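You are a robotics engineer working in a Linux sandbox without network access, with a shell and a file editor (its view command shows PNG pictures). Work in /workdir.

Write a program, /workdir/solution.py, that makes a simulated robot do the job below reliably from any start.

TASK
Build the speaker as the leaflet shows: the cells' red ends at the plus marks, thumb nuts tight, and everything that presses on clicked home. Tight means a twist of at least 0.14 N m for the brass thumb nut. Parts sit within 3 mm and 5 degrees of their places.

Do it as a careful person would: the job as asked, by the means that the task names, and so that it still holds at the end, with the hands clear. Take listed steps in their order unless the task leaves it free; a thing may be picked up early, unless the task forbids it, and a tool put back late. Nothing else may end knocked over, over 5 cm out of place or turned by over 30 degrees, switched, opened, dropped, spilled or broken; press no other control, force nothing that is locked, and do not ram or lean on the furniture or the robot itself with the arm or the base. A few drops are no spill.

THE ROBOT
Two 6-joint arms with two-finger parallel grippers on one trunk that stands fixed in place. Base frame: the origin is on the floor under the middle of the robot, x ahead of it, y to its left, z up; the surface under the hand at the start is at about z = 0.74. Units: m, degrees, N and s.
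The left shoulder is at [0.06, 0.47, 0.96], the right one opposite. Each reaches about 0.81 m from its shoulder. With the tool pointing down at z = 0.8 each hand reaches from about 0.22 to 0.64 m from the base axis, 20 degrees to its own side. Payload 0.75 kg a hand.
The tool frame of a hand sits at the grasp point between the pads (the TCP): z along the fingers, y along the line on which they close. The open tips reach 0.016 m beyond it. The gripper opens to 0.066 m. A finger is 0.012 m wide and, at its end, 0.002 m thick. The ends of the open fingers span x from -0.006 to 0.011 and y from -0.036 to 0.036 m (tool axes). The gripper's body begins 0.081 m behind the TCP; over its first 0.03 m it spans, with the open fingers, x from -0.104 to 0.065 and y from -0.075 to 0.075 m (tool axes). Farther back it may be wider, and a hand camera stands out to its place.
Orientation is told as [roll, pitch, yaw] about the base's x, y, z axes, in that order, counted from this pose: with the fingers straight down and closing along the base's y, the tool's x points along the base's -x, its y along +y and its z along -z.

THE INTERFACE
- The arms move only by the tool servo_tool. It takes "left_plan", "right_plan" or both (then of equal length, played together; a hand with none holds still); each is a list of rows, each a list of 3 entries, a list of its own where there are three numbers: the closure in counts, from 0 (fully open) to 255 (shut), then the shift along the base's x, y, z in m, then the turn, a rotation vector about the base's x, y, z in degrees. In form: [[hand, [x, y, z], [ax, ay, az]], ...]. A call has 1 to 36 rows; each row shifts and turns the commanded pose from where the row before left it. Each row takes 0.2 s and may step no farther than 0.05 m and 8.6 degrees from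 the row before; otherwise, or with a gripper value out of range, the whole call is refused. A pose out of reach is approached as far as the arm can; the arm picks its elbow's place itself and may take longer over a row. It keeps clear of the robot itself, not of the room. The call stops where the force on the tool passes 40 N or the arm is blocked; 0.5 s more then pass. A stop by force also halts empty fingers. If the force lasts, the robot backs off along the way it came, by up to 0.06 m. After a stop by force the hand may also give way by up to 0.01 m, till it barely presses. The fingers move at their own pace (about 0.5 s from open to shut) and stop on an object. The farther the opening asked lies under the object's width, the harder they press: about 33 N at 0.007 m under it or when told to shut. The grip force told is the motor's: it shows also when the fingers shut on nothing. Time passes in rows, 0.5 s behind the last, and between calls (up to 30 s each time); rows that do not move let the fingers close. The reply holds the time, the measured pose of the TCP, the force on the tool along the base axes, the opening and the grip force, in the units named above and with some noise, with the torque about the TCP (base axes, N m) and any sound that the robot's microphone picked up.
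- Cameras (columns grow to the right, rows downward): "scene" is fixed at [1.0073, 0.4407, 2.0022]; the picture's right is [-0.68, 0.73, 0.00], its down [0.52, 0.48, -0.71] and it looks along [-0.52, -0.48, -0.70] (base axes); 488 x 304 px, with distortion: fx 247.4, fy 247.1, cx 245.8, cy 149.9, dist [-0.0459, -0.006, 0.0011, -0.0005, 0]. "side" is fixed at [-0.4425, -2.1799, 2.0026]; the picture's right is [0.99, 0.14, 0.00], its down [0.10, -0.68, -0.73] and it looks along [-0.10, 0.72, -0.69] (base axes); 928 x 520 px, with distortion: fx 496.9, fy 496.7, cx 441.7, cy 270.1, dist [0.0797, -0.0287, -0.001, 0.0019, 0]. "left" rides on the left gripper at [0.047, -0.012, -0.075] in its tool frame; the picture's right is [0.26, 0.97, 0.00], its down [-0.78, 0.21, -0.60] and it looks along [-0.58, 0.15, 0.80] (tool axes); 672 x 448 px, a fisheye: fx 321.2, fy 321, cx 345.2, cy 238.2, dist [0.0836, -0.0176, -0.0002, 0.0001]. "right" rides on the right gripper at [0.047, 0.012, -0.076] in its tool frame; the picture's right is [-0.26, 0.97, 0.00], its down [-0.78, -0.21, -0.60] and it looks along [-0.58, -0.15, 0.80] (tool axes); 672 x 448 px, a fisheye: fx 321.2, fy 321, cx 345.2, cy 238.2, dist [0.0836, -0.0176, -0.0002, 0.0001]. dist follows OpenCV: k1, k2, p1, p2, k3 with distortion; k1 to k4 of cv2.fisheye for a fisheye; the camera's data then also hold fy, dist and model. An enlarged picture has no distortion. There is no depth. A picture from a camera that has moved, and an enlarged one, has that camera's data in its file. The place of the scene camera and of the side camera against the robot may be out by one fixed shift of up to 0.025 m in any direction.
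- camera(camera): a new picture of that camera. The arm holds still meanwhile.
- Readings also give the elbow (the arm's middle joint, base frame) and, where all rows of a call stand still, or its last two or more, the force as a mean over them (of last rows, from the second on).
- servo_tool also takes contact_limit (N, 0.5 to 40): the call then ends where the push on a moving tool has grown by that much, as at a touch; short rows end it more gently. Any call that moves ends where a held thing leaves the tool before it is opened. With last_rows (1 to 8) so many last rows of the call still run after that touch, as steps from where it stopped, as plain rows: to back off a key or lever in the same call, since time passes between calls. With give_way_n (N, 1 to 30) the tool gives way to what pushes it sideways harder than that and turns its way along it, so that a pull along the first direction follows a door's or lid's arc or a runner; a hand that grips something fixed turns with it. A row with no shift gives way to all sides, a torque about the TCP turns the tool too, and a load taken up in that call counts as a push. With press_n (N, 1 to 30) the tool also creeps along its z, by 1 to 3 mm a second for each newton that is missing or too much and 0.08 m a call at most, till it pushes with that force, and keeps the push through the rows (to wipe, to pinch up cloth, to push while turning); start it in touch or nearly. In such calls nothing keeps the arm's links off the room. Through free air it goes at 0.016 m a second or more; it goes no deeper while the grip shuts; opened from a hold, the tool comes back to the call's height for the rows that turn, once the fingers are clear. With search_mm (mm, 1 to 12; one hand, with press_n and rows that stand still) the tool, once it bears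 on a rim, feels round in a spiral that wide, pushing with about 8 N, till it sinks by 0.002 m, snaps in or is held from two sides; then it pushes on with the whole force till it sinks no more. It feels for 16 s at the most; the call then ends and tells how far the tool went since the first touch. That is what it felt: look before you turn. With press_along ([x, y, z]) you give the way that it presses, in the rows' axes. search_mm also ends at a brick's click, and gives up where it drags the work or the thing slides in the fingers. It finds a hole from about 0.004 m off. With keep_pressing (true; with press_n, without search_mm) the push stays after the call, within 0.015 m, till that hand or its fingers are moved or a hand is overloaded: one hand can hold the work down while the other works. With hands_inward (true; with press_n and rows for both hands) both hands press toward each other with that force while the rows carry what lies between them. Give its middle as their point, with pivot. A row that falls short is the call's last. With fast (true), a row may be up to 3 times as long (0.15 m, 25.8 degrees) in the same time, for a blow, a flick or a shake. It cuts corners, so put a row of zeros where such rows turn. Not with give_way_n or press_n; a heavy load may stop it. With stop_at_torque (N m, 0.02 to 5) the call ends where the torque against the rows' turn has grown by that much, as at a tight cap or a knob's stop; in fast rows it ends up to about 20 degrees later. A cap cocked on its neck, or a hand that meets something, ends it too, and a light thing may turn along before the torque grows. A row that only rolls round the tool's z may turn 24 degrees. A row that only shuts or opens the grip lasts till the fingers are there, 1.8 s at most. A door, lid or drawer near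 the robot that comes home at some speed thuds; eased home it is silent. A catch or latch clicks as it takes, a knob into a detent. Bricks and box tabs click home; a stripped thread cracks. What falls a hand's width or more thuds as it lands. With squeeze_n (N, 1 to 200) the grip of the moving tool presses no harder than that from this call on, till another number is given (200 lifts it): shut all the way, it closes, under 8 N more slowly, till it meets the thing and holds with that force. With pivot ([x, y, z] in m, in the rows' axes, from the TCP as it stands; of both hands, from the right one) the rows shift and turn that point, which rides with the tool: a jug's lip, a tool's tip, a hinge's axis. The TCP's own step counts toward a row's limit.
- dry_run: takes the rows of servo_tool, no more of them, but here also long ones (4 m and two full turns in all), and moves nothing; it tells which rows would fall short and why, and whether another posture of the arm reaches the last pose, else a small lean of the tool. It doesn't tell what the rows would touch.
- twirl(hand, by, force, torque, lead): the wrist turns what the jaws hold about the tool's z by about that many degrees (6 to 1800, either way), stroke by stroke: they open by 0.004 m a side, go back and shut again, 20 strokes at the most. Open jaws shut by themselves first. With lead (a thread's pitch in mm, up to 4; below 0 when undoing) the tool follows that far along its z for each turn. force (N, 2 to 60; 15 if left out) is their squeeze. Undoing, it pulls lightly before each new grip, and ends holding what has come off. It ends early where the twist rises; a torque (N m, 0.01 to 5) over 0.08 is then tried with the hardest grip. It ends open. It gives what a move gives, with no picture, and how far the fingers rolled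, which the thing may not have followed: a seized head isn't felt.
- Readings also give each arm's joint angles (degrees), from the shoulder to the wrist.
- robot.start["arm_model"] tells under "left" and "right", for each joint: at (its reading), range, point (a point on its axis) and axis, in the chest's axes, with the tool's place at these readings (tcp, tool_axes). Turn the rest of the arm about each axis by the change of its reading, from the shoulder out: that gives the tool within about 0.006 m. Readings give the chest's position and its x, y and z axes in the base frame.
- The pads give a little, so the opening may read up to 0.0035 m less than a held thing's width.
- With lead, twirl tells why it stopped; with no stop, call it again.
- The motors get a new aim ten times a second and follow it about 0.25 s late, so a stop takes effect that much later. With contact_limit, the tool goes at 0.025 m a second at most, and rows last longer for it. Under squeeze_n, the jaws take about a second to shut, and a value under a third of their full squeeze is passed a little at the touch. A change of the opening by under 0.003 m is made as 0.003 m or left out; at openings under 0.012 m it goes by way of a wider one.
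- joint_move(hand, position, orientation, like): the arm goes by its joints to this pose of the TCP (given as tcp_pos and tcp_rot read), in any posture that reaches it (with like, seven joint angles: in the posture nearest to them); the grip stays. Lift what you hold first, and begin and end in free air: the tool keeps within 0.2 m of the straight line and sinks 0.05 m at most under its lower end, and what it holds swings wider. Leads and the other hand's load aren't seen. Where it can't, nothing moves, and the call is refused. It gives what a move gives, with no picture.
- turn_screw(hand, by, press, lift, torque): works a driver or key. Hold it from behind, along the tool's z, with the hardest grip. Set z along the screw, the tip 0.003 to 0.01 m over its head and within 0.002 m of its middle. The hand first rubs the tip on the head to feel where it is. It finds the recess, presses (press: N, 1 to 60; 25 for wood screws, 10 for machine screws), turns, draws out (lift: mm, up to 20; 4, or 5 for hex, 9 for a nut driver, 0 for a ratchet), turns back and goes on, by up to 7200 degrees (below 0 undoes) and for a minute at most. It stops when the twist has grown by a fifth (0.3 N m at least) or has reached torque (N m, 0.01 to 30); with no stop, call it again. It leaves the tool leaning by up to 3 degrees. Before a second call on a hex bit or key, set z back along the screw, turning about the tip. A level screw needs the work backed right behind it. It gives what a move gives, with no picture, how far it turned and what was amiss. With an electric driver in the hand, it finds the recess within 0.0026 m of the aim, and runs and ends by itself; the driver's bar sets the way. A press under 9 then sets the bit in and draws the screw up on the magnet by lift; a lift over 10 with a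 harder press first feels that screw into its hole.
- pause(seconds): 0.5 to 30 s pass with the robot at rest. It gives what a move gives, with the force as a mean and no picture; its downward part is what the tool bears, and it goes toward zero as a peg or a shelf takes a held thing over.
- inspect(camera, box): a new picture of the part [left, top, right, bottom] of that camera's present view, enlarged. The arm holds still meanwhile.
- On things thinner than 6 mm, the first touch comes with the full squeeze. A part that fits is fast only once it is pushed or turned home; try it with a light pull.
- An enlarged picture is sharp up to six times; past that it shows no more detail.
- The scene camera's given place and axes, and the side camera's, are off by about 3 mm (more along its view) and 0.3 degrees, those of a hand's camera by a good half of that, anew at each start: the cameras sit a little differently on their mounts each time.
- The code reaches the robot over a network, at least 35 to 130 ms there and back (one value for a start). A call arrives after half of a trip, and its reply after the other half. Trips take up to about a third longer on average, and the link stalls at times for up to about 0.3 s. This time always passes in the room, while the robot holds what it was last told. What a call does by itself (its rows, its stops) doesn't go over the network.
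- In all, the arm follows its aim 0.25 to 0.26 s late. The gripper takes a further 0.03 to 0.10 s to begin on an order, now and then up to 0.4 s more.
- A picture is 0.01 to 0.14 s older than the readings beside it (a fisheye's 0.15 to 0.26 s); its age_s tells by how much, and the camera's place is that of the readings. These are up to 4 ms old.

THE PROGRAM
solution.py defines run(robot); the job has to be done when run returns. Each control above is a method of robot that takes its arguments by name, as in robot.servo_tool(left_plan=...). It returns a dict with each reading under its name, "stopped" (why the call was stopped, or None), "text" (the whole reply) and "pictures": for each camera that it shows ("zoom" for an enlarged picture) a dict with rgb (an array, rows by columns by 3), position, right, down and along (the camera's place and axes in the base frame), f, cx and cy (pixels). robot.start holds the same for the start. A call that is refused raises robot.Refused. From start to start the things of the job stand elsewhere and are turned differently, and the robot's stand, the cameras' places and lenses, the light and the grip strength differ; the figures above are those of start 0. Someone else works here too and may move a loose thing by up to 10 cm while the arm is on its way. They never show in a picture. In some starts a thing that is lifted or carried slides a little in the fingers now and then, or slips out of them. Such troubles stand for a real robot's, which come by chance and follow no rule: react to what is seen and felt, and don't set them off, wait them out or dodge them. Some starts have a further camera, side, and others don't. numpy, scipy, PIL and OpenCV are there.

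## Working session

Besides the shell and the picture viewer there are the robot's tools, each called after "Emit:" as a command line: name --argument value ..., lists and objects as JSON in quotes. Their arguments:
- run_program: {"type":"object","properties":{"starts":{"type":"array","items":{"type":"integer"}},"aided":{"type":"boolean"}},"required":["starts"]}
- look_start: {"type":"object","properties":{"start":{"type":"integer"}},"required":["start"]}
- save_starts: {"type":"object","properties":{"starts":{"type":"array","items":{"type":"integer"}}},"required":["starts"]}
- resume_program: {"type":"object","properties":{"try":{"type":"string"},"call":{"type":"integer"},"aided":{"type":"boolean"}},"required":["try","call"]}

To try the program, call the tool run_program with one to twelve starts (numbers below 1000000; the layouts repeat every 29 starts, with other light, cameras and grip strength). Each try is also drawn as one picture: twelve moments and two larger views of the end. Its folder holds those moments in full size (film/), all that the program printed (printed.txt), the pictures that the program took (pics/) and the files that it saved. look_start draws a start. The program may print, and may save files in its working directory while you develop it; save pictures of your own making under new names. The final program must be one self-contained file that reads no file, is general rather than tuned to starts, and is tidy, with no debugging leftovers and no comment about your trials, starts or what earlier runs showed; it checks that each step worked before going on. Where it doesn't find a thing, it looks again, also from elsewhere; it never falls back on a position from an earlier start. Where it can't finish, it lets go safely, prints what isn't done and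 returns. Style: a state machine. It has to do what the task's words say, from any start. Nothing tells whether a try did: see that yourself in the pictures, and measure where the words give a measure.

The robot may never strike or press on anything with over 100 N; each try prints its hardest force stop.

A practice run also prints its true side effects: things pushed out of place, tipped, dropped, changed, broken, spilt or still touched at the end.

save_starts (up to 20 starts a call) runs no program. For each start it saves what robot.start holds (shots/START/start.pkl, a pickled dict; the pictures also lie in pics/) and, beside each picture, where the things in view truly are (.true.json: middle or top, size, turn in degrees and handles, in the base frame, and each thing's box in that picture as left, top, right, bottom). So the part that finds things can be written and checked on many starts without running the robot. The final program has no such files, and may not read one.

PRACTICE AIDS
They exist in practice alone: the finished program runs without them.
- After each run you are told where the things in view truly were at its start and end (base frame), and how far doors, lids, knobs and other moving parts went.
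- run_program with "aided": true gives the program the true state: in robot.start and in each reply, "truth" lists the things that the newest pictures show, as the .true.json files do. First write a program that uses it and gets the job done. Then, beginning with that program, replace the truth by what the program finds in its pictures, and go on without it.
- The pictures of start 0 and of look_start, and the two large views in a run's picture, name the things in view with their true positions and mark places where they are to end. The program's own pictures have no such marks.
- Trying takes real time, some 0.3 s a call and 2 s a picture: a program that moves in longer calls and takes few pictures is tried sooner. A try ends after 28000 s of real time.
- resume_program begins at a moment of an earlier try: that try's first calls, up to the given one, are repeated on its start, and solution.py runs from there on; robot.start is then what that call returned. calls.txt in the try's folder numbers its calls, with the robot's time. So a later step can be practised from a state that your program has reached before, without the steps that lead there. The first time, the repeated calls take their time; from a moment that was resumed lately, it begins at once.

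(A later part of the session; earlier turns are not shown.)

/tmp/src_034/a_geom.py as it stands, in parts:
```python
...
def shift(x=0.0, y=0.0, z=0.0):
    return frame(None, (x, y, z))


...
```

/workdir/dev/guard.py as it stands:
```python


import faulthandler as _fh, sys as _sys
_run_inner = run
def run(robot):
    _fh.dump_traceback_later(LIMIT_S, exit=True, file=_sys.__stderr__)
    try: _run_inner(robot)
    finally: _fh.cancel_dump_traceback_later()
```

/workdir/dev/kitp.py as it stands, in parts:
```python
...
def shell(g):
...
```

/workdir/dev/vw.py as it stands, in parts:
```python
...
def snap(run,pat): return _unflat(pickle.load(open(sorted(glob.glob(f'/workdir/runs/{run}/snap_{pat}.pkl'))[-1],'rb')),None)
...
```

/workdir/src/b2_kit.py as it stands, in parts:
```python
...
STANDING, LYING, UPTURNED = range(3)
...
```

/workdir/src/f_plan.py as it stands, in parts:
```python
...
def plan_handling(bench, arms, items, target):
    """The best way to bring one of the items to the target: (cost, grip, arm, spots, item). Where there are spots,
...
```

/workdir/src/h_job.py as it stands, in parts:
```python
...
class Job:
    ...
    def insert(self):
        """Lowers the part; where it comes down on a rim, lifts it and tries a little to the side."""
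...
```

```bash
cd /workdir; cat > /tmp/t19.py <<'E'
import sys,glob,time,re; sys.path.insert(0,'/workdir/dev')
from vw import *
print=_print0
for run in sys.argv[1:]:
    out=[]
    first={}
    for l in open(f'/workdir/runs/{run}/log.txt'):
        w=l.split()
        if l.startswith('STATE pick'): first.setdefault(int(w[5]),'%04d_pick'%int(w[3]))
    for step in (4,13,14,17):
        if step not in first: continue
        job=snap(run,first[step]); it=job.item; b=job.bench
        if it.posture: continue
        it.pose=shift(*it.floor)@it.part.postures[UPTURNED][1]
        cost,grip,arm,spots,item=plan_handling(b,[job.left,job.right],[it],b.shell@job.step.seat); out.append('%d:%.0f'%(step,cost))
    print(run,out,flush=True)
E
timeout 280 python3 /tmp/t19.py 032_start{29,32,40} 034_start{6,16,34} > /tmp/o1 & timeout 280 python3 /tmp/t19.py 032_start{47,49,50} 034_start{52,68,59} > /tmp/o2; wait; cat /tmp/o1 /tmp/o2
```

```text
032_start29 ['4:13', '13:12', '14:7', '17:10']
032_start32 ['4:13', '14:7', '17:10']
032_start40 ['4:13', '13:13', '14:7', '17:10']
034_start6 ['4:13', '13:12', '14:7', '17:10']
034_start16 ['4:13', '13:8', '14:7', '17:10']
032_start47 ['4:13', '13:12', '14:8', '17:10']
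032_start49 ['4:13', '13:12', '14:7', '17:10']
032_start50 ['4:13', '13:12', '14:7', '17:10']
034_start52 ['4:13', '13:12', '14:7', '17:10']
```

```bash
cd /workdir && ls src dev && wc -l src/*.py && cat build.sh && cat dev/_stop.py && ls runs | tail -20
```

```text
dev:
_inject.py
_patch.py
_res.py
_stop.py
base0.py
cal1.py
cal2.py
cal3.py
chk.py
fing0.py
fing1.py
fit0.py
fit1.py
fit2.py
fit3.py
fit4.py
flow.sh
geo_shell.py
guard.py
harness.py
id1.py
id2.py
ident.py
ident2.py
ins.py
kin0.py
kitp.py
lead0.py
lg.sh
m1.py
meas.py
mkinject.py
plot.py
rect0.py
resume.py
run_collect.py
s.sh
show.py
stuck.py
sub.py
t.py
tn.py
tr.py
tray0.py
vw.py

src:
a_geom.py
b1_shape.py
b2_kit.py
c_arm.py
d_view.py
e_eye.py
f_plan.py
g_bench.py
h_job.py
    82 src/a_geom.py
   121 src/b1_shape.py
   223 src/b2_kit.py
   264 src/c_arm.py
   193 src/d_view.py
   161 src/e_eye.py
   210 src/f_plan.py
   276 src/g_bench.py
   591 src/h_job.py
  2121 total
#!/bin/bash
# build.sh LIMIT_S dev-files...   (LIMIT_S=0: final build, no guard)
cd /workdir; L=$1; shift
cat src/*.py "$@" > solution.py
if [ "$L" != 0 ]; then sed "s/LIMIT_S/$L/" dev/guard.py >> solution.py; fi
grep -n "while " solution.py; python3 -m py_compile solution.py && wc -l solution.py

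_H.stop=lambda j: j.troubles>14
MOST_TRIES=7
_choose0=Job.choose
def _choose(self):
    for s in self.bench.steps:
        if not s.done and s.tries>=MOST_TRIES and self.bench.closed:
            s.done=True
            print('SKIPPED', s.part.name)
            continue
        if not s.done: break
    return _choose0(self)
Job.choose=_choose
def _goon(name):
    f=getattr(Job,name)
    def g(self):
        r=f(self)
        return 'choose' if r=='finish' and not self.arm.load else r
    setattr(Job,name,g)
for _n in ('push','screw','recover'): _goon(_n)
032_start40
032_start42
032_start44
032_start46
032_start47
032_start49
032_start50
032_start52
034_start16
034_start34
034_start37
034_start42
034_start44
034_start46
034_start52
034_start59
034_start6
034_start62
034_start68
034_start77
```

```bash
cd /workdir && cat src/f_plan.py
```

```text
# ---------------------------------------------------------------- planning

LEANS = np.array([0, 6, 12, 17, 22, 27, 32, -8]) * DEG
WAIST_LEANS = np.outer([34, 42, 50, 57, 64, 70, 80, 90, 102, 115, 128, 136, 140, 144], (1, -1)).ravel() * DEG
SPINS = np.array([frame(about_z(spin * DEG)) for spin in range(0, 360, 10)])
HOVER = 0.045
RELAY_COST, HOPELESS = 1.5, 25.0
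FINGER_TIP = np.array([(x, y, 16.4) for x, y in ((-1.8, 0), (8.7, 0), (-1.8, 1.2), (3.5, 1.5), (8.7, 1.2))]) * MM
FINGER_ROOT = np.array([(x, y, -32) for x, y in ((-20, 0), (19, 0), (-19, 20), (0, 23.5), (19, 22))]) * MM
FINGER_POINTS = np.vstack([FINGER_TIP + share * (FINGER_ROOT - FINGER_TIP) for share in np.r_[0:0.5:0.06, 0.56:1.01:0.11]])
CAMERA_POINTS = np.array([(x, y, z) for x, z in ((72, -62), (40, -55)) for y in (-35, 0, 35)]) * MM
BODY_POINTS = np.array([(x, y, -81) for x in (-104, -60, 20, 65) for y in (-70, -25, 25, 70)]) * MM


def clearance(poses, opening, obstacles):
    """For each tool pose, about how far the hand stays from the table and the obstacles (shape, pose), up to 0.01 m."""
    finger = FINGER_POINTS + (0, opening / 2, 0)
    hand = np.r_[BODY_POINTS, CAMERA_POINTS, finger, finger * (1, -1, 1)]
    points = np.einsum("nij,kj->nki", poses[:, :3, :3], hand) + poses[:, None, :3, 3]
    room, body = np.minimum(points[..., 2] - TABLE_Z + 3 * MM, 0.01), slice(len(BODY_POINTS))
    room[:, :-2 * len(finger)] = np.minimum(points[:, :-2 * len(finger), 2] - TABLE_Z - 0.022, 0.01)
    for shape, pose in obstacles:
        local = carry(inverse(pose), points)
        outside = (np.abs(local - shape.middle) - shape.size / 2).max(-1)
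        room[:, body] = np.minimum(room[:, body], outside[:, body] - 2 * MM)
        near = outside < 0.01
        for planes in shape.blocks if near.any() else ():
            room[near] = np.minimum(room[near], (local[near] @ planes[:, :3].T + planes[:, 3]).max(1))
    return room.min(1)


def grip_pose(spot, heading, lean, pad_x=3 * MM):
    """The tool pose with the pads over the spot and the lowest fingertip at its height."""
    pose = tool_pose((0, 0, 0), heading, lean)
    pad, tips = carry(pose, (pad_x, 0, 11 * MM)), carry(pose, [(-1.8 * MM, 0, 16.4 * MM), (8.7 * MM, 0, 16.4 * MM)])
    pose[:3, 3] = spot - (pad[0], pad[1], tips[:, 2].min())
    return pose


def jaw_width(part):
    return min(part.width + (0.009 if part is CELL else 0.012), OPEN_WIDTH)


def likeness(tools, other, opening):
    """For each tool pose, from 1 if its fingers stand where those of the other do, down to 0 if well away."""
    marks = np.array([(3 * MM, side * opening / 2, z, 1) for z in (0, 16 * MM) for side in (-1, 1)]).T
    apart = np.min([np.square(tools @ marks - other @ marks[:, order]).sum(1).mean(1) for order in ([0, 1, 2, 3], [1, 0, 3, 2])], axis=0)
    return np.exp(-apart / 0.012 ** 2)


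def best_spin(arm, part, place, grip, obstacles, taking, tried=()):
    """The cost of the best way to take or leave the part at this place with this grip, and the part's pose for it.
    It shuns the tool poses that have been tried in vain."""
    poses = place @ SPINS[:None if part.round else 1]
    tools = poses @ grip
    strain = np.maximum(arm.strain(tools), arm.strain(shift(z=part.entry + 0.03) @ tools))
    twist = np.abs(wrap(heading_of(tools) - arm.bearing(tools[:, :3, 3])))
    tilt = np.abs(tools[:, 2, 1]) * part.round
    usable = (strain < 1) & (tilt < 0.45) & (tools[:, 2, 2] < -0.1)
    cost = np.where(usable, strain ** 2 + 0.15 * twist + 6 * tilt ** 2, np.inf)
    if usable.any():
        openings = (jaw_width(part), part.width + 4 * MM) if taking else (part.width + 6 * MM,)
        room = np.min([clearance(tools[usable], opening, obstacles) for opening in openings], axis=0) / MM
        cost[usable] += 1.5 * np.maximum(1 - room / 4, 0) ** 2 + 1.5 * np.maximum(-room, 0)
        cost += 3 * sum(likeness(tools, other, openings[0]) for other in tried)
    best = int(np.argmin(cost))
    return cost[best], poses[best]


def upright_grips(part):
    return [grip_pose(part.spot, heading, lean) for lean in LEANS for heading in part.headings]


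def cramped_grips(part):
    """Grips on a cell that lies close to something: nearer an end, or rolled about its axis."""
    return [frame(turn((roll * DEG, 0, 0))) @ grip_pose(part.spot + (x * MM, 0, 0), heading, lean * DEG)
            for x in (0, -21, 21) for roll in (0, -13, 13, -25, 25) for heading in part.headings for lean in (0, 22)]


def waist_grips(part):
    """Grips aslant on the waist: the hand leans one way to take the part, and the other way to leave it turned over."""
    return [tool_pose(UP * part.waist, 0.0, lean) @ shift(-3 * MM, 0, -12 * MM) for lean in WAIST_LEANS]


def grip_costs(arms, part, place, grips, obstacles, taking, tried=()):
    """For each arm and grip, the cost of taking the part at a place, or of leaving it there."""
    def cost(arm, grip):
        value, pose = best_spin(arm, part, place, grip, obstacles, taking, tried)
        lean = np.arccos(min(-(pose @ grip if part.round else grip)[2, 2], 1.0))
        return value + taking * 0.6 * (lean / (20 * DEG)) ** 2

    return np.array([[cost(arm, grip) for grip in grips] for arm in arms])


def plan_handling(bench, arms, items, target):
    """The best way to bring one of the items to the target: (cost, grip, arm, spots, item). Where there are spots,
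    the part is first put down on one of them, to be taken anew."""
    part, upright = items[0].part, upright_grips(items[0].part)

    def cheapest(item, grips, ways):
        onward = np.array([cost for cost, _ in ways])
        costs = grip_costs(arms, part, item.pose, grips, bench.in_the_way(item), True, item.tried) + onward
        way, arm, grip = np.unravel_index(np.argmin(costs), costs.shape)
        spots = [ways[k][1] for k in np.argsort(onward[:, arm, grip]) if ways[k][1] is not None and onward[k, arm, grip] < HOPELESS]
        return costs.min(), grips[grip], arms[arm], [] if ways[way][1] is None else spots, item

    def relays(spots, grips, next_grips, ways):
        return [(grip_costs(arms, part, spot, grips, bench.in_the_way(), False) + RELAY_COST
                 + cheapest(Item(part, spot, 1.0).settled(), next_grips, ways)[0], spot) for spot in spots]

    def plan_by(grips, ways, among):
        return min((cheapest(item, grips, ways) for item in among), key=lambda plan: plan[0])

    seating = grip_costs(arms, part, target, upright, bench.built(), False)
    seating[:, 1:] += HOPELESS * (part is NUT)
    direct, standing = [(seating, None)], [item for item in items if item.posture == STANDING]
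    if not standing:
        waist = waist_grips(part)
        ways = relays(bench.resting_spots(part), waist, upright, direct) or [(np.full((len(arms), len(waist)), np.inf), None)]
        return plan_by(waist, ways + relays(bench.lying_spots(min(items, key=lambda item: item.posture)), waist, waist, ways), items)
    plan = plan_by(upright, direct, standing)
    if plan[0] > RELAY_COST + 0.5 and part is not PANEL:
        plan = plan_by(upright, direct + relays(bench.resting_spots(part), upright, upright, direct), standing)
    if plan[0] > RELAY_COST + 2 and part is CELL:
        ways = relays(bench.resting_spots(part), cramped_grips(part), upright, direct)
        plan = min(plan, plan_by(cramped_grips(part), ways, standing), key=lambda plan: plan[0]) if ways else plan
    return plan


def footprint(shape, pose, count=13):
    low, high = shape.corners.min(0), shape.corners.max(0)
    if shape.round_about == 2:
        return carry(pose, ring_points(high[0], 0, 8))
    corners = np.array([(low[0], low[1], 0), (high[0], low[1], 0), (high[0], high[1], 0), (low[0], high[1], 0)])
    return carry(pose, np.vstack([np.linspace(a, b, count) for a, b in zip(corners, np.roll(corners, -1, axis=0))]))


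def flat_distance(shape, poses, points):
    """How far the nearest of the points lies outside the shape's outline from above, for each pose."""
    local = np.einsum("nki,nij->nkj", points - poses[:, None, :3, 3], poses[:, :3, :3])[..., :2]
    if shape.round_about == 2:
        return np.linalg.norm(local, axis=-1).min(1) - shape.size[0] / 2
    beyond = np.abs(local) - shape.size[:2] / 2
    return (np.linalg.norm(np.maximum(beyond, 0), axis=-1) + np.minimum(beyond.max(-1), 0)).min(1)


def flat_poses(xs, ys, yaws, z=TABLE_Z):
    return np.array([frame(about_z(yaw), (x, y, z)) for x, y, yaw in zip(xs, ys, yaws)])


def shell_trouble(poses, left, right, table_edge):
    """By how much (m) the worst of the later steps would be out of easy reach, for each pose of the shell."""
    def beyond(arm, x, y, allowance):
        place = poses[:, :2, :2] @ (x * MM, y * MM) + poses[:, :2, 3]
        return np.linalg.norm(place - arm.shoulder[:2], axis=1) - (arm.upper_arm + arm.forearm - 0.035) - allowance

    terms = [beyond(left, 0, y, 0.055) for y in (-18, 18)] + [beyond(left, -110, 0, 0.0), beyond(right, -24, 0, 0.06)]
    terms += [np.minimum(beyond(left, x, y, 0.0), beyond(right, x, y, 0.0)) for x, y in STUD_PLACES]
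    nearest = np.min([poses[:, 0, :2] @ np.multiply(place, MM) + poses[:, 0, 3] for place in STUD_PLACES], axis=0)
    return np.max(terms, axis=0) + 10 * np.maximum(max(table_edge + 0.016, 0.24) - nearest, 0)


def shell_grips():
    """Ways to take the shell by a wall, and how good each is."""
    walls = [((x, y * 53.75), heading) for x in (0, -45, 45, -85, 85) for y in (-1, 1) for heading in (0, 180)]
    walls += [((x * 128.75, 0), heading) for x in (-1, 1) for heading in (90, 270)]
    grips = [(grip_pose(np.array([*spot, WALL_TOP - 15]) * MM, heading * DEG, lean * DEG), abs(spot[0]) / 400 + lean / 60)
             for spot, heading in walls for lean in (0, 12, 24)]
    return np.array([grip for grip, _ in grips]), np.array([cost for _, cost in grips])


def plan_drag(arms, start, goal, obstacles, table_edge):
    """The first stretch of the best way to slide the shell to the goal: (arm, grip, the shell's poses on the way)."""
    spots = flat_poses(*np.array(np.meshgrid(table_edge + np.arange(0.1, 0.25, 0.01), goal[1, 3] + np.arange(-0.1, 0.1, 0.005), 0.0)).reshape(3, -1))
    room = np.linalg.norm(spots[:, None, :2, 3] - obstacles[:, :2], axis=2).min(1) - np.hypot(0.13, 0.055)
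    worth = np.minimum(room, 0.015) - 0.05 * np.linalg.norm((spots - goal)[:, :2, 3], axis=1)
    hub = spots[np.argmax(worth), :2, 3]
    first, least = np.r_[start[:2, 3], yaw_of(start)], wrap(yaw_of(goal) - yaw_of(start))
    grips, grip_costs = shell_grips()
    best = (np.inf, None)
    for swing in (least, least - np.sign(least) * 2 * np.pi):
        last = np.r_[goal[:2, 3], first[2] + swing]
        for corners in ([first, last], [first, np.r_[hub, first[2]], np.r_[hub, last[2]], last],
                        [first, np.r_[first[0], hub[1], first[2]], np.r_[hub, first[2]], np.r_[hub, last[2]], last]):
            path = [first]
            for a, b in zip(corners, corners[1:]):
                path += list(np.linspace(a, b, int(np.linalg.norm((b - a) * (1, 1, 0.14)) / 0.012) + 2)[1:])
            poses = flat_poses(*np.array(path).T)
            room = flat_distance(SHELL, poses, obstacles)
            cost = 300 * max(0.0, min(0.006, room[0], room[-1]) - room.min()) + 0.01 * len(poses)
            tools = poses[:, None] @ grips
            strain = np.array([arm.strain(tools) for arm in arms])
            usable = np.array([arm.strain(shift(z=0.035) @ tools) for arm in arms]) < 1
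            usable &= strain < 0.9
            stretch, at = None, 0
            for _ in range(4):
                lengths = np.cumprod(usable[:, at:], axis=1).sum(1)
                k, g = np.unravel_index(np.argmax(lengths - grip_costs - strain[:, at:].mean(1).clip(0, 1) / 2), lengths.shape)
                if lengths[k, g] < 2:
                    break
                stretch = stretch or (arms[k], grips[g], poses[:lengths[k, g]])
                at, cost = at + lengths[k, g] - 1, cost + 1
                if at == len(poses) - 1:
                    break
            cost += 0.3 * (len(poses) - 1 - at)
            if stretch and cost < best[0]:
                best = (cost, stretch)
    return best[1]
```

```bash
cd /workdir && cat src/h_job.py
```

```text
# ---------------------------------------------------------------- the job

MOST_STATES, MOST_TRIES, MOST_TROUBLES = 600, 14, 40
PRESS_FORCES = (5, 9, 13, 17, 21, 25)
PATCH = (0.10, 0.16)
PUSH_FORCES = (12, 18, 23, 27, 30, 33)
MOST_STROKES, WRIST_SWING = 12, 160 * DEG
NUT_TWIST, WRIST_FRICTION = 0.14, 0.05


class Job:
    """The state machine: each state does its work, checks it, and returns the name of the next."""

    def __init__(self, robot):
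        self.robot = robot
        self.arms = {side: Arm(robot, side) for side in ("left", "right")}
        self.left, self.right = self.arms.values()
        self.left.partner, self.right.partner = self.right, self.left
        self.eyes = {arm: Eye(arm) for arm in self.arms.values()}
        self.bench = Bench()
        self.arm = self.left
        self.step = self.item = self.target = None
        self.spots = []
        self.state = "prepare"
        self.troubles = self.drags = 0
        self.doubted = False

    def run(self):
        for _ in range(MOST_STATES):
            if self.state == "finish":
                break
            self.advance()
        self.finish()

    def advance(self):
        try:
            self.state = getattr(self, self.state)()
        except (Trouble, self.robot.Refused, np.linalg.LinAlgError) as trouble:
            print(f"{self.state}: {trouble}")
            self.troubles += 1
            self.state = "recover" if self.troubles < MOST_TROUBLES else "finish"

    # ------------------------------------------------------------ helpers

    @property
    def eye(self):
        return self.eyes[self.arm]

    def park(self, arm):
        goal = tool_pose((0.35, 0.93 * arm.shoulder[1], 0.99), 0.0)
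        if arm.miss(goal)[0] > 0.03:
            arm.travel(goal)

    def use(self, arm):
        self.park(arm.partner)
        self.arm = arm

    def view_of(self, centre, extent, distance, swing=0.0, lean=0.0):
        """Goes to look at a region from above."""
        self.arm.travel(self.eye.lookout(centre, distance, swing * DEG, lean * DEG))
        return self.eye.look(around(centre, *extent))

    def view_patch(self, centre, extent=PATCH, distance=0.28, heading=0.0):
        return self.view_of(centre, extent, distance, heading - self.arm.bearing(centre) / DEG)

    def first_sight(self, shape, region, level, turns, wanted=1):
        """Finds things of a shape in a wide region, looking from several places if need be."""
        for offset, swing in (((0, 0), 0), ((-0.08, 0), 30), ((0.08, 0), -30), ((0, 0.1), 0), ((0, -0.1), 0)):
            centre = np.array([*np.add(region, offset), level])
            view = self.view_patch(centre, (0.2, 0.27), 0.38, swing)
            found = [seen for seen in discover(view, shape, centre, (0.17, 0.2), turns) if seen.score > 0.45]
            if found:
                return found
        raise Trouble(f"the {shape.name} is nowhere to be seen")

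    def study(self, shape, guess, level, angles=SURVEY_ANGLES):
        """Looks at a level thing from several sides and calibrates the arm by it; gives its pose and the views."""
        name, views = f"{shape.name} {len(self.eye.landmarks)}", []
        for distance, swing, lean in angles:
            view = self.view_of(carry(guess, shape.middle), np.ptp(carry(guess, shape.corners), axis=0)[:2] / 2 + 0.03, distance, swing, lean)
            centre = np.r_[guess[:2, 3], level]
            turns = yaw_of(guess) + np.arange(-8, 9, 2) * DEG * (shape.round_about is None)
            found = discover(view, shape, centre, (0.04, 0.04), np.unique(turns), 2)
            if found and found[0].score > 0.45:
                self.eye.note(name, found[0], level, shape.round_about is not None)
                views.append((view, found[0].pose))
                guess = self.eye.calibrate()[name]
        if len(views) < 2:
            raise Trouble(f"the {shape.name} does not show clearly")
        return guess, views

    # ------------------------------------------------------------ getting to know the table

    def prepare(self):
        for arm in sorted(self.arms.values(), key=lambda arm: arm.pose[2, 3]):
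            self.park(arm)
        for eye in self.eyes.values():
            eye.learn_mount()
        return "survey"

    def survey(self):
        """Calibrates each arm by a big part in its tray and by the shell, which also ties the two together."""
        bench, angles = self.bench, ((0.3, 0, 0), *SURVEY_ANGLES)
        shells, facing = [], 0.0
        for arm, part, region in ((self.left, PANEL, PANEL_REGION), (self.right, GRILLE, GRILLE_REGION)):
            self.use(arm)
            found = self.first_sight(part.shape, region, part.rest, np.arange(-115, -64, 3) * DEG if part is PANEL else [0.0])
            self.study(part.shape, levelled(found[0].pose), part.rest, angles)
            guess = shells[0] if shells else self.first_sight(SHELL, SHELL_REGION, TABLE_Z, np.arange(0, 180, 3) * DEG)[0].pose
            shell, views = self.study(SHELL, levelled(guess), TABLE_Z, angles)
            shells.append(shell)
            facing += sum(bench.faces_right_way(view, pose) for view, pose in views)
        self.tie_arms(*shells)
        places = {arm: eye.calibrate() for arm, eye in self.eyes.items()}
        (panel, bench.shell), (grille, _) = (list(places[arm].values())[-2:] for arm in (self.left, self.right))
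        if facing < 0:
            bench.shell = bench.shell @ frame(about_z(np.pi))
        bench.enter(Item(PANEL, panel, 1.0))
        bench.trays["left"] = frame(about_z(yaw_of(panel) + np.pi / 2), (*panel[:2, 3], TABLE_Z)) @ shift(x=-0.095)
        bench.trays["right"] = shift(*grille[:2, 3], TABLE_Z)
        self.place_right_tray()
        return "take_stock"

    def tie_arms(self, left_shell, right_shell):
        """Turns each arm about its shoulder till both see the shell in one place."""
        columns = [np.r_[1.0, np.cross(UP, shell[:3, 3] - arm.shoulder)[:2]] * sign
                   for arm, shell, sign in ((self.left, left_shell, 1), (self.right, right_shell, -1))]
        weights = 1 / np.array([0.4 * DEG, 2 * MM, 2 * MM])
        turns = np.linalg.lstsq(np.r_[np.transpose(columns) * weights[:, None], np.eye(2) / (2 * DEG)],
                                np.r_[gap(right_shell, left_shell)[2:5] * weights, 0, 0], rcond=None)[0]
        for arm, angle in zip((self.left, self.right), turns):
            arm.errors[0] += angle * arm.axes[0, 2]

    def place_right_tray(self):
        """The right tray lies under the two grilles."""
        self.use(self.right)
        centre = self.bench.trays["right"][:3, 3]
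        view = self.view_patch(centre, (0.11, 0.2), 0.3)
        self.bench.take_in(view, centre, (0.1, 0.19), (GRILLE, DRIVER))
        grilles = sorted((item.pose[:2, 3] for item in self.bench.stock if item.part is GRILLE), key=lambda place: place[1])
        if len(grilles) == 2:
            across = grilles[1] - grilles[0]
            yaw = np.clip(np.arctan2(-across[0], across[1]), -12 * DEG, 12 * DEG)
            self.bench.trays["right"] = frame(about_z(yaw), (*np.mean(grilles, axis=0), TABLE_Z)) @ shift(x=-0.02)

    def take_stock(self):
        """Looks over the trays and between them for the loose parts, and for the table's edge."""
        bench = self.bench
        for side in ("right", "left"):
            self.use(self.arms[side])
            parts = [part for part in bench.wanted(side) if part is not PANEL]
            views = [(self.view_patch(centre), centre) for owner, centre in bench.patches()[0] if owner == side]
            for view, centre in views:
                bench.take_in(view, centre, PATCH, parts)
            for view, centre in views:
                bench.take_in(view, centre, PATCH, [part for part in parts if part.topples and part is not NUT and bench.lacking(part) > 0], LYING)
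        near = np.array([bench.trays["left"][0, 3] - 0.21, bench.trays["left"][1, 3] - 0.25, TABLE_Z])
        bench.find_table_edge(self.view_of(near, (0.09, 0.17), 0.3))
        return "shift_shell"

    def search(self):
        """Looks over the table again for the part that is next: where it last was, then outward from its tray,
        and each time from another side."""
        bench, step, part = self.bench, self.step, self.step.part
        home = bench.trays[part.home][:3, 3]
        near, far = (sorted(patches, key=lambda patch: np.linalg.norm(patch[1] - home)) for patches in bench.patches())
        last = [("left" if self.item.middle[1] > 0 else "right", self.item.middle)] if self.item else []
        for k, (side, centre) in enumerate(last + near[:4] + far[:5] + near[4:] + far[5:]):
            self.use(self.arms[side])
            centre = np.r_[centre[:2], TRAY_Z]
            extra = 0.1 * (part is PANEL) + 0.03 * (k < len(last))
            extent = np.maximum(PATCH, 0.13 * (k < len(last)))
            view = self.view_patch(centre, np.add(PATCH, extra), 0.28 + extra, (0, 25, -25)[step.tries % 3])
            for posture in range(len(part.postures)):
                if not any(item.score > SURE for item in bench.fit_for(step)):
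                    for on_speaker in (False, True)[:1 + bench.over_speaker(centre, 0.1)]:
                        bench.take_in(view, centre, extent, [part], posture, on_speaker)
            if any(item.score > (SURE if k < 7 else 0.0) for item in bench.fit_for(step)):
                return "choose"
        step.tries += 2
        return "choose"

    def find_speaker(self):
        """Finds the shell again, also if it has been moved."""
        bench = self.bench
        centre = carry(bench.shell, SHELL.middle)
        for extent, distance, swing in ((0.025, 0.27, 0), (0.11, 0.36, 20), (0.11, 0.36, -30)):
            view = self.view_of(centre, np.ptp(carry(bench.shell, SHELL.corners), axis=0)[:2] / 2 + extent, distance, swing)
            seen = bench.sight_speaker(view, 5)
            if seen.score < FOUND:
                seat = shift(z=PANEL_SEAT * MM * bench.closed)
                turns = yaw_of(bench.shell) + np.arange(-45, 46, 3) * DEG
                found = discover(view, PANEL.shape if bench.closed else SHELL, (bench.shell @ seat)[:3, 3], (0.12, 0.12), turns)
                if found and found[0].score > seen.score:
                    seen = found[0]
                    seen.pose = seen.pose @ inverse(seat)
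            if seen.score > 0.45:
                bench.shell = frame(about_z(yaw_of(seen.pose)), (*seen.pose[:2, 3], TABLE_Z))
                return seen.pose
        raise Trouble("the shell does not show clearly")

    def shift_shell(self):
        """Slides the shell by its wall to where both hands reach it well."""
        bench = self.bench
        goal = bench.best_place(self.left, self.right)
        now, best = shell_trouble(np.array([bench.shell, goal]), self.left, self.right, bench.table_edge)
        plan = now > max(best + 0.008, 0) and self.drags < 7 and plan_drag(
            [self.left, self.right], bench.shell, goal, bench.obstacles(), bench.table_edge)
        if not plan:
            return "settle_in"
        arm, grip, poses = plan
        self.drags += 1 if len(poses) > 4 else 3
        self.use(arm)
        arm.set_opening(0.02)
        arm.travel(arm.within_reach(shift(z=HOVER + 0.02) @ bench.shell @ grip))
        seen = bench.sight_speaker(self.eye.look(around(carry(bench.shell, grip[:3, 3]), 0.09, 0.09)), 5)
        if seen.score > 0.45 and np.abs(gap(seen.pose, bench.shell)[3:]).max() < 0.015:
            self.hover_over(seen.pose @ grip, 0.024)
            self.close_on(seen.pose @ grip, 2.8 * MM)
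            height = (arm.pose @ inverse(grip))[2, 3] - TABLE_Z
            free = arm.move(*(shift(z=height) @ poses[1:] @ grip), pace=0.015, rests=3)
            bench.shell = frame(about_z(yaw_of(arm.pose @ inverse(grip))), (*(arm.pose @ inverse(grip))[:2, 3], TABLE_Z))
            arm.require(free, arm.pose, np.inf)
            self.let_go(0.02)
        self.find_speaker()
        return "shift_shell"

    def settle_in(self):
        """Calibrates both arms once more, from close by, where the work is done."""
        shells = {}
        for arm in (self.right, self.left):
            self.use(arm)
            shells[arm] = self.study(SHELL, self.bench.shell, TABLE_Z, CLOSE_ANGLES)[0]
        self.tie_arms(shells[self.left], shells[self.right])
        self.eyes[self.right].calibrate()
        self.bench.shell = list(self.eye.calibrate().values())[-1]
        return "choose"

    # ------------------------------------------------------------ handling

    def hover_over(self, tool, depth):
        arm, above = self.arm, shift(z=depth) @ tool
        arm.require(arm.move(above, pace=0.015), above, 0.012)
        arm.settle(above, 0.8 * MM)

    def close_on(self, tool, width):
        """Goes down round a thing from just above it, and shuts the fingers on it."""
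        arm = self.arm
        left = arm.glide(tool, 0.006)
        if left > 3.5 * MM:
            raise Trouble("the fingers came down on something")
        if arm.lift > TOUCH_FORCE or left > 1 * MM:
            arm.bear_down(0)
        else:
            arm.settle(tool, 1.0 * MM, 2)
        self.shut_on(width)

    def shut_on(self, width):
        self.arm.set_opening(0)
        if not -4.5 * MM < self.arm.opening - width < 2 * MM:
            raise Trouble("the fingers did not shut on the part")

    def let_go(self, width, part=None):
        """Opens the fingers and lifts them, to where the camera has the part in view."""
        arm = self.arm
        arm.set_opening(width)
        arm.load = None
        above = self.peek_pose(part, arm.pose, HOVER) if part else arm.within_reach(shift(z=HOVER) @ arm.pose)
        arm.require(arm.move(shift(z=0.022) @ arm.pose, above, pace=0.015, rests=3 * bool(part)), above, np.inf)

    def choose(self):
        """Takes the leaflet's next step, and plans which hand does it and how."""
        bench = self.bench
        step = next((step for step in bench.steps if not step.done), None)
        if step is not self.step:
            self.step, self.item = step, None
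        if step is None or step.tries >= MOST_TRIES:
            return "finish"
        step.tries += 1
        if step is bench.steps[0]:
            bench.assign_cells()
        items = bench.fit_for(step)
        if not items:
            return "search"
        items = [item for item in items if item.score > SURE] or items
        cost, grip, arm, self.spots, self.item = plan_handling(bench, [self.left, self.right], items, bench.shell @ step.seat)
        if cost > HOPELESS:
            for item in items:
                bench.strike(item)
            raise Trouble(f"no hand can take the {step.part.name} to its place")
        self.item.pose = best_spin(arm, step.part, self.item.pose, grip, bench.in_the_way(self.item), True, self.item.tried)[1]
        arm.grip = grip
        self.use(arm)
        return "pick"

    def pick(self):
        """Comes closer to the part look by look, the last from just above it, and takes it."""
< truncated lines 300-308 >
...          else:
                arm.travel(self.peek_pose(part, item.pose @ arm.grip, max(HOVER, depth + 0.015)))
            view = self.eye.look(carry(item.pose, part.shape.corners + np.sign(part.shape.corners - part.shape.middle) * 0.015))
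            seen = pinpoint(view, item.shape, item.pose, item.spread(across), self.bench.loose(item))
            if part in (BOARD, PANEL) and seen.score < 0.65:
                seen = rocked(view, part.shape, seen, self.bench.loose(item))
            rival = part.topples and other_posture(view, Item(part, seen.pose, seen.score), self.bench.built(), across > 2)
            if rival:
                item.pose, item.score, item.tried = rival.pose, rival.score, []
                return "choose"
            if seen.score < (0.3 if close else 0.45):
                self.bench.strike(item)
                return "search"
            moved = np.linalg.norm(carry(before, part.spot) - carry(seen.pose, part.spot))
            if close and moved < 3 * MM:
                break
            item.pose, across, close = seen.pose, 2, moved < 5 * MM or across == 2
        tool = item.pose @ arm.grip
        self.close_on(tool, part.width)
        self.bench.stock.remove(item)
        arm.heard.clear()
        arm.grip, item.tried = inverse(item.pose) @ arm.pose, []
        arm.grip, arm.load = arm.grip @ shift(y=carry(inverse(arm.grip), part.spot * (1, 1, 0))[1]), part
        above = arm.within_reach(shift(z=HOVER) @ tool)
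        arm.require(arm.move(shift(z=0.015) @ tool, above, pace=0.012, rests=0), above, np.inf)
        return "set_down" if self.spots else "place"

    def peek_pose(self, part, tool, height, aside=None):
        """Above a tool pose, and a little aside so that the camera sees past the fingers and the part."""
        if aside is None:
            aside = -unit(tool[:3, 0] * (1, 1, 0)) * min(part.shape.size[:2].min() / 2, 0.045)
        for share in (1.0, 0.8, 0.5, 0.0):
            pose = shift(*(aside * share + UP * height)) @ tool
            if self.arm.strain(pose) < 0.9:
                break
        return self.arm.within_reach(pose)

    def holds(self, part):
        return self.arm.closure == 255 and -4.5 * MM < self.arm.opening - part.width < 2.5 * MM

    def look_past_part(self, points):
        """A view of these points and of the held part, by which it corrects the grip."""
        arm, part = self.arm, self.step.part
        if not self.holds(part):
            raise Trouble(f"the {part.name} has left the fingers")
        corners = carry(arm.pose @ inverse(arm.grip), np.clip(part.shape.corners, part.spot - 0.09, part.spot + 0.09))
        view = self.eye.look(np.r_[corners, points])
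        view.covers.pop()
        spread = np.array([1.0 * DEG, 3 * DEG, 0.7 * DEG, 2 * MM, 0.4 * MM, 1.5 * MM])
        seen = pinpoint(view, part.shape, arm.pose @ inverse(arm.grip), spread, pivot=arm.pose @ shift(z=0.012))
        if seen.score > 0.35:
            arm.grip = inverse(seen.pose) @ arm.pose
        view.covers.append((part.shape, arm.pose @ inverse(arm.grip)))
        return view

    def set_down(self):
        """Leaves the part where it can be taken anew, by the other hand or in another grip."""
        arm, bench, part, spot = self.arm, self.bench, self.step.part, self.spots[0]
        self.spots = self.spots[1:] + [spot]
        target = best_spin(arm, part, spot, arm.grip, bench.in_the_way(), False)[1]
        arm.travel(self.peek_pose(part, target @ arm.grip, HOVER))
        seen = bench.sight_speaker(self.look_past_part(around(target[:3, 3], 0.055, 0.055)), 4, target[:3, 3])
        if seen.score > 0.45 and target[2, 3] > TRAY_Z:
            target = seen.pose @ inverse(bench.shell) @ target
        above = shift(z=0.012) @ target @ arm.grip
        arm.require(arm.move(above, pace=0.015), above, 0.012)
        arm.settle(above, 1.5 * MM)
        arm.glide(shift(z=-4 * MM) @ target @ arm.grip)
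        arm.bear_down(0)
        self.item.pose = frame(target[:3, :3], (*(arm.pose @ inverse(arm.grip))[:2, 3], spot[2, 3]))
        self.let_go(jaw_width(part))
        bench.stock.append(self.item.settled())
        return "choose"

    def place(self):
        """Brings the part over its seat by what the camera shows of both."""
        arm, bench, step, part = self.arm, self.bench, self.step, self.step.part
        seat = inverse(bench.shell) @ best_spin(arm, part, bench.shell @ step.seat, arm.grip, bench.built(), False)[1]
        half = 0.05 + min(part.shape.size[1] / 2, 0.03)
        for k, across in enumerate((4, 1.0)[:1 if part is PANEL else 2]):
            tool, spot = bench.shell @ seat @ arm.grip, carry(bench.shell @ seat, part.spot * (1, 1, 0))
            aside = bench.shell[:3, 0] * 0.085 if part is PANEL else None
            arm.travel(shift(z=part.entry + 0.01) @ tool if k else self.peek_pose(part, tool, part.entry + 0.028, aside))
            view = self.look_past_part(around(spot, half, half))
            seen = bench.sight_speaker(view, across, spot)
            if seen.score > 0.55 and seen.shown > (0.3 if k else 0.2):
                bench.shell = seen.pose
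            elif not k and not self.doubted:
                self.doubted = True
                raise Trouble(f"the seat of the {part.name} does not show clearly")
            if step.peg and not k:
                foot = bench.shell @ shift(*seat[:2, 3], PANEL_TOP * MM)
                others = [thing for thing in bench.built()[1:] if np.linalg.norm((thing[1] - foot)[:2, 3]) > 5 * MM]
                peg = pinpoint(view, step.peg, foot, leeway(0.2, 0.1, 0.8, 0.3), others, good=0.0)
                if peg.score > 0.5:
                    seat[:2, 3] = (inverse(bench.shell) @ peg.pose)[:2, 3]
        self.target, self.doubted = bench.shell @ seat, False
        return "insert"

    def insert(self):
        """Lowers the part; where it comes down on a rim, lifts it and tries a little to the side."""
        arm, part = self.arm, self.step.part
        for offset in np.r_[np.zeros((1, 3)), ring_points(1.5 * MM, 0, 6)[[0, 3, 1, 4, 2, 5]]]:
            tool = shift(*offset) @ self.target @ arm.grip
            above = shift(z=part.entry + 3.5 * MM) @ tool
            arm.require(arm.move(above, pace=0.015), above, 0.012)
            arm.settle(above, 0.5 * MM, 8)
            say('   above', gap(arm.pose, above) / np.repeat([DEG, MM], 3))
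            arm.glide(shift(z=-4 * MM) @ tool, 0.003)
            say('   left %.1f' % (self.height_left() / MM), 'miss', gap(arm.pose @ inverse(arm.grip), self.target) / np.repeat([DEG, MM], 3))
            if "snap" in arm.heard or self.height_left() < part.entry - 2.5 * MM or not self.holds(part):
                return "press"
        raise Trouble(f"the {part.name} does not go in")

    def height_left(self):
        """How far the held part still stands above its seat."""
        return (self.arm.pose @ inverse(self.arm.grip) - self.target)[2, 3]

    def press_till_click(self, forces):
        arm = self.arm
        for force in forces:
            if "snap" in arm.heard or (arm.load and not self.holds(arm.load)) or not arm.bear_down(force):
                break
            say('   left %.1f' % (self.height_left() / MM))
        arm.bear_down(0)

    def press(self):
        part = self.step.part
        self.press_till_click(PRESS_FORCES if part.clicks else PRESS_FORCES[:1])
        self.let_go(min(part.width + 0.009, OPEN_WIDTH), part)
        return "check"

    def sight_seated(self, across):
        """Looks at the step's seat; gives the sighting of the part there, and how far it lies off the seat."""
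        bench, step, part = self.bench, self.step, self.step.part
        seat = bench.shell @ step.seat
        centre = carry(seat, part.shape.middle)
        view = self.eye.look(around(centre, *np.ptp(carry(seat, part.shape.corners), axis=0) / 2 + (0.035, 0.035, 0)))
        view.covers.append((part.shape, seat))
        speaker = bench.sight_speaker(view, across, centre)
        if speaker.score > 0.5:
            bench.shell = speaker.pose
        view.covers.pop()
        seat = bench.shell @ step.seat
        seen = Sighting(seat)
        for rise in np.array([0, 0.5, 1]) * part.entry:
            if seen.score < 0.7:
                other = pinpoint(view, part.shape, shift(z=rise) @ seat, leeway(3, 2, 2, 4), bench.built())
                seen = max(seen, other, key=lambda sighting: sighting.score)
        say('   off seat', gap(seen.pose, seat) / np.repeat([DEG, MM], 3))
        return seen, gap(seen.pose, seat)

    def check(self):
        """Makes sure that the part sits in its place and is fast; takes it again if it lies askew."""
        bench, step, part = self.bench, self.step, self.step.part
        step.fast |= part.clicks and "snap" in self.arm.heard
        for swing in (None, 0, 40, -40)[part is PANEL:]:
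            if swing is not None:
                centre = carry(bench.shell @ step.seat, part.shape.middle)
                self.arm.travel(self.eye.lookout(centre, 0.27 if part is PANEL else 0.18, swing * DEG))
            seen, off = self.sight_seated(3)
            if seen.score > 0.45 or step.fast:
                break
        most_tilt = 2.5 if part is PANEL else 14 if part.round and part.clicks and step.pushes < 2 else 6
        centred = np.hypot(*off[3:5]) < 2.5 * MM and np.linalg.norm(off[:3]) < most_tilt * DEG
        if step.fast or (seen.score > 0.45 and centred and part in (BOARD, PANEL, DRIVER) and off[5] < 2.2 * MM):
            step.done = True
            return "choose"
        self.item.pose, self.target = seen.pose, seen.pose
        if seen.score <= 0.45:
            self.find_speaker()
            return "search"
        if centred and part is NUT:
            return "screw"
        if centred and part.clicks and step.pushes < 3:
            return "push"
        step.pushes = 0
        bench.stock.append(self.item)
        return "choose"

    def push(self):
        """Presses a part that has not clicked once more, with the fingertips on its top; if it is cocked, on its high side."""
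        arm, step, part = self.arm, self.step, self.step.part
        step.tries, step.pushes = step.tries + 1, step.pushes + 1
        if step.tries > MOST_TRIES:
            return "finish"
        cocked = part.round and self.target[2, 2] < np.cos(5 * DEG)
        aside = unit(self.target[2, :2]) * 0.35 * part.width if cocked else part.spot[:2]
        tool = grip_pose(carry(self.target, (*aside, part.top)), heading_of(arm.pose), np.arccos(min(-arm.pose[2, 2], 1.0)))
        arm.set_opening(4 * MM if cocked else part.width - 6 * MM)
        above = shift(z=8 * MM) @ tool
        arm.require(arm.move(above, pace=0.015), above, 0.012)
        arm.settle(above, 0.8 * MM)
        arm.glide(shift(z=-4 * MM) @ tool, 0.003)
        self.press_till_click(PUSH_FORCES)
        arm.move(shift(z=8 * MM) @ arm.pose, rests=0)
        self.let_go(jaw_width(part), part)
        return "check"

    def screw(self):
        """Turns the nut down, stroke by stroke, till it feels tight."""
        arm, step = self.arm, self.step
        step.tries += 1
        if step.tries > MOST_TRIES:
            return "finish"
        arm.find_roll_axis()
        for stroke in range(MOST_STROKES):
            arm.set_opening(jaw_width(NUT))
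            arm.require(arm.roll(arm.twist - WRIST_SWING, rests=2), arm.pose, np.inf)
            seen, off = self.sight_seated(3)
            if seen.score < 0.4:
                raise Trouble("the thumb nut does not show on its stud")
            tool = grip_pose(carry(seen.pose, NUT.spot + (0, 0, 1 * MM)), heading_of(arm.pose), 0.0, 0.7 * MM)
            astray = (arm.pose - tool)[:3, 3]
            say('   astray', astray / MM)
            if np.hypot(*astray[:2]) > 1.6 * MM or not -1.3 * MM < astray[2] < 2.2 * MM:
                self.hover_over(tool, 4 * MM if stroke else 13 * MM)
                self.close_on(tool, NUT.width)
            else:
                self.shut_on(NUT.width)
            if not arm.roll(arm.twist + WRIST_SWING, (23 if off[5] > 1.5 * MM else 12) * DEG, stop_at_torque=0.12):
                step.fast = off[5] < 2.2 * MM and self.feels_tight()
                break
        self.let_go(jaw_width(NUT), NUT)
        return "check"

    def feels_tight(self):
        """Twists on a little at a time; tells whether the nut bore well more than the twist asked for."""
        arm, torques = self.arm, [0.0, 0.0]
        for _ in range(7):
            if arm.twist < -170 * DEG or not self.holds(NUT) or torques[-2] > 1.4 * NUT_TWIST:
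                break
            arm.roll(2.5 * DEG, rests=3)
            torques = sorted([*torques, arm.torque - WRIST_FRICTION])
        say('   torques', np.array(torques))
        return torques[-2] > 1.15 * NUT_TWIST

    # ------------------------------------------------------------ when things go wrong, and the end

    def back_off(self):
        arm = self.arm
        return arm.move(arm.within_reach(shift(z=np.clip(TRAVEL_Z - arm.pose[2, 3], 0, HOVER)) @ arm.pose), pace=0.015)

    def recover(self):
        """Gets the hand clear, leaving behind a part that is caught, finds the speaker again and goes on from there."""
        arm, bench = self.arm, self.bench
        lost = arm.load and not (self.holds(arm.load) and self.back_off())
        if lost:
            self.item.pose, arm.load = arm.pose @ inverse(arm.grip), None
        if not arm.load:
            arm.set_opening(min(max(arm.opening + 0.006 * (arm.closure == 255), 0.012), OPEN_WIDTH))
            self.back_off()
        if bench.table_edge is None:
            return "take_stock" if bench.trays else "survey"
        if lost:
            return "check" if np.linalg.norm((self.item.pose - bench.shell @ self.step.seat)[:2, 3]) < 0.03 else "search"
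        self.find_speaker()
        if self.step is None:
            return "shift_shell"
        if not arm.load:
            return "choose"
        self.step.tries += 1
        return "finish" if self.step.tries > MOST_TRIES else "set_down" if self.spots else "place"

    def finish(self):
        """Puts down what a hand still holds, takes the hands away, and tells how far the job got."""
        arm = self.arm
        try:
            if arm.load and self.holds(arm.load):
                tool = self.item.pose @ arm.grip
                arm.travel(arm.within_reach(shift(z=0.02) @ tool))
                arm.glide(tool)
                arm.bear_down(0)
                self.let_go(jaw_width(arm.load))
            for arm in (arm, arm.partner):
                self.park(arm)
        except (Trouble, self.robot.Refused) as trouble:
            print(f"finish: {trouble}")
        missing = [step.part.name for step in self.bench.steps if not step.done]
        print("Not done: " + ", ".join(missing) if missing else "The speaker is built.")


def run(robot):
    Job(robot).run()
```

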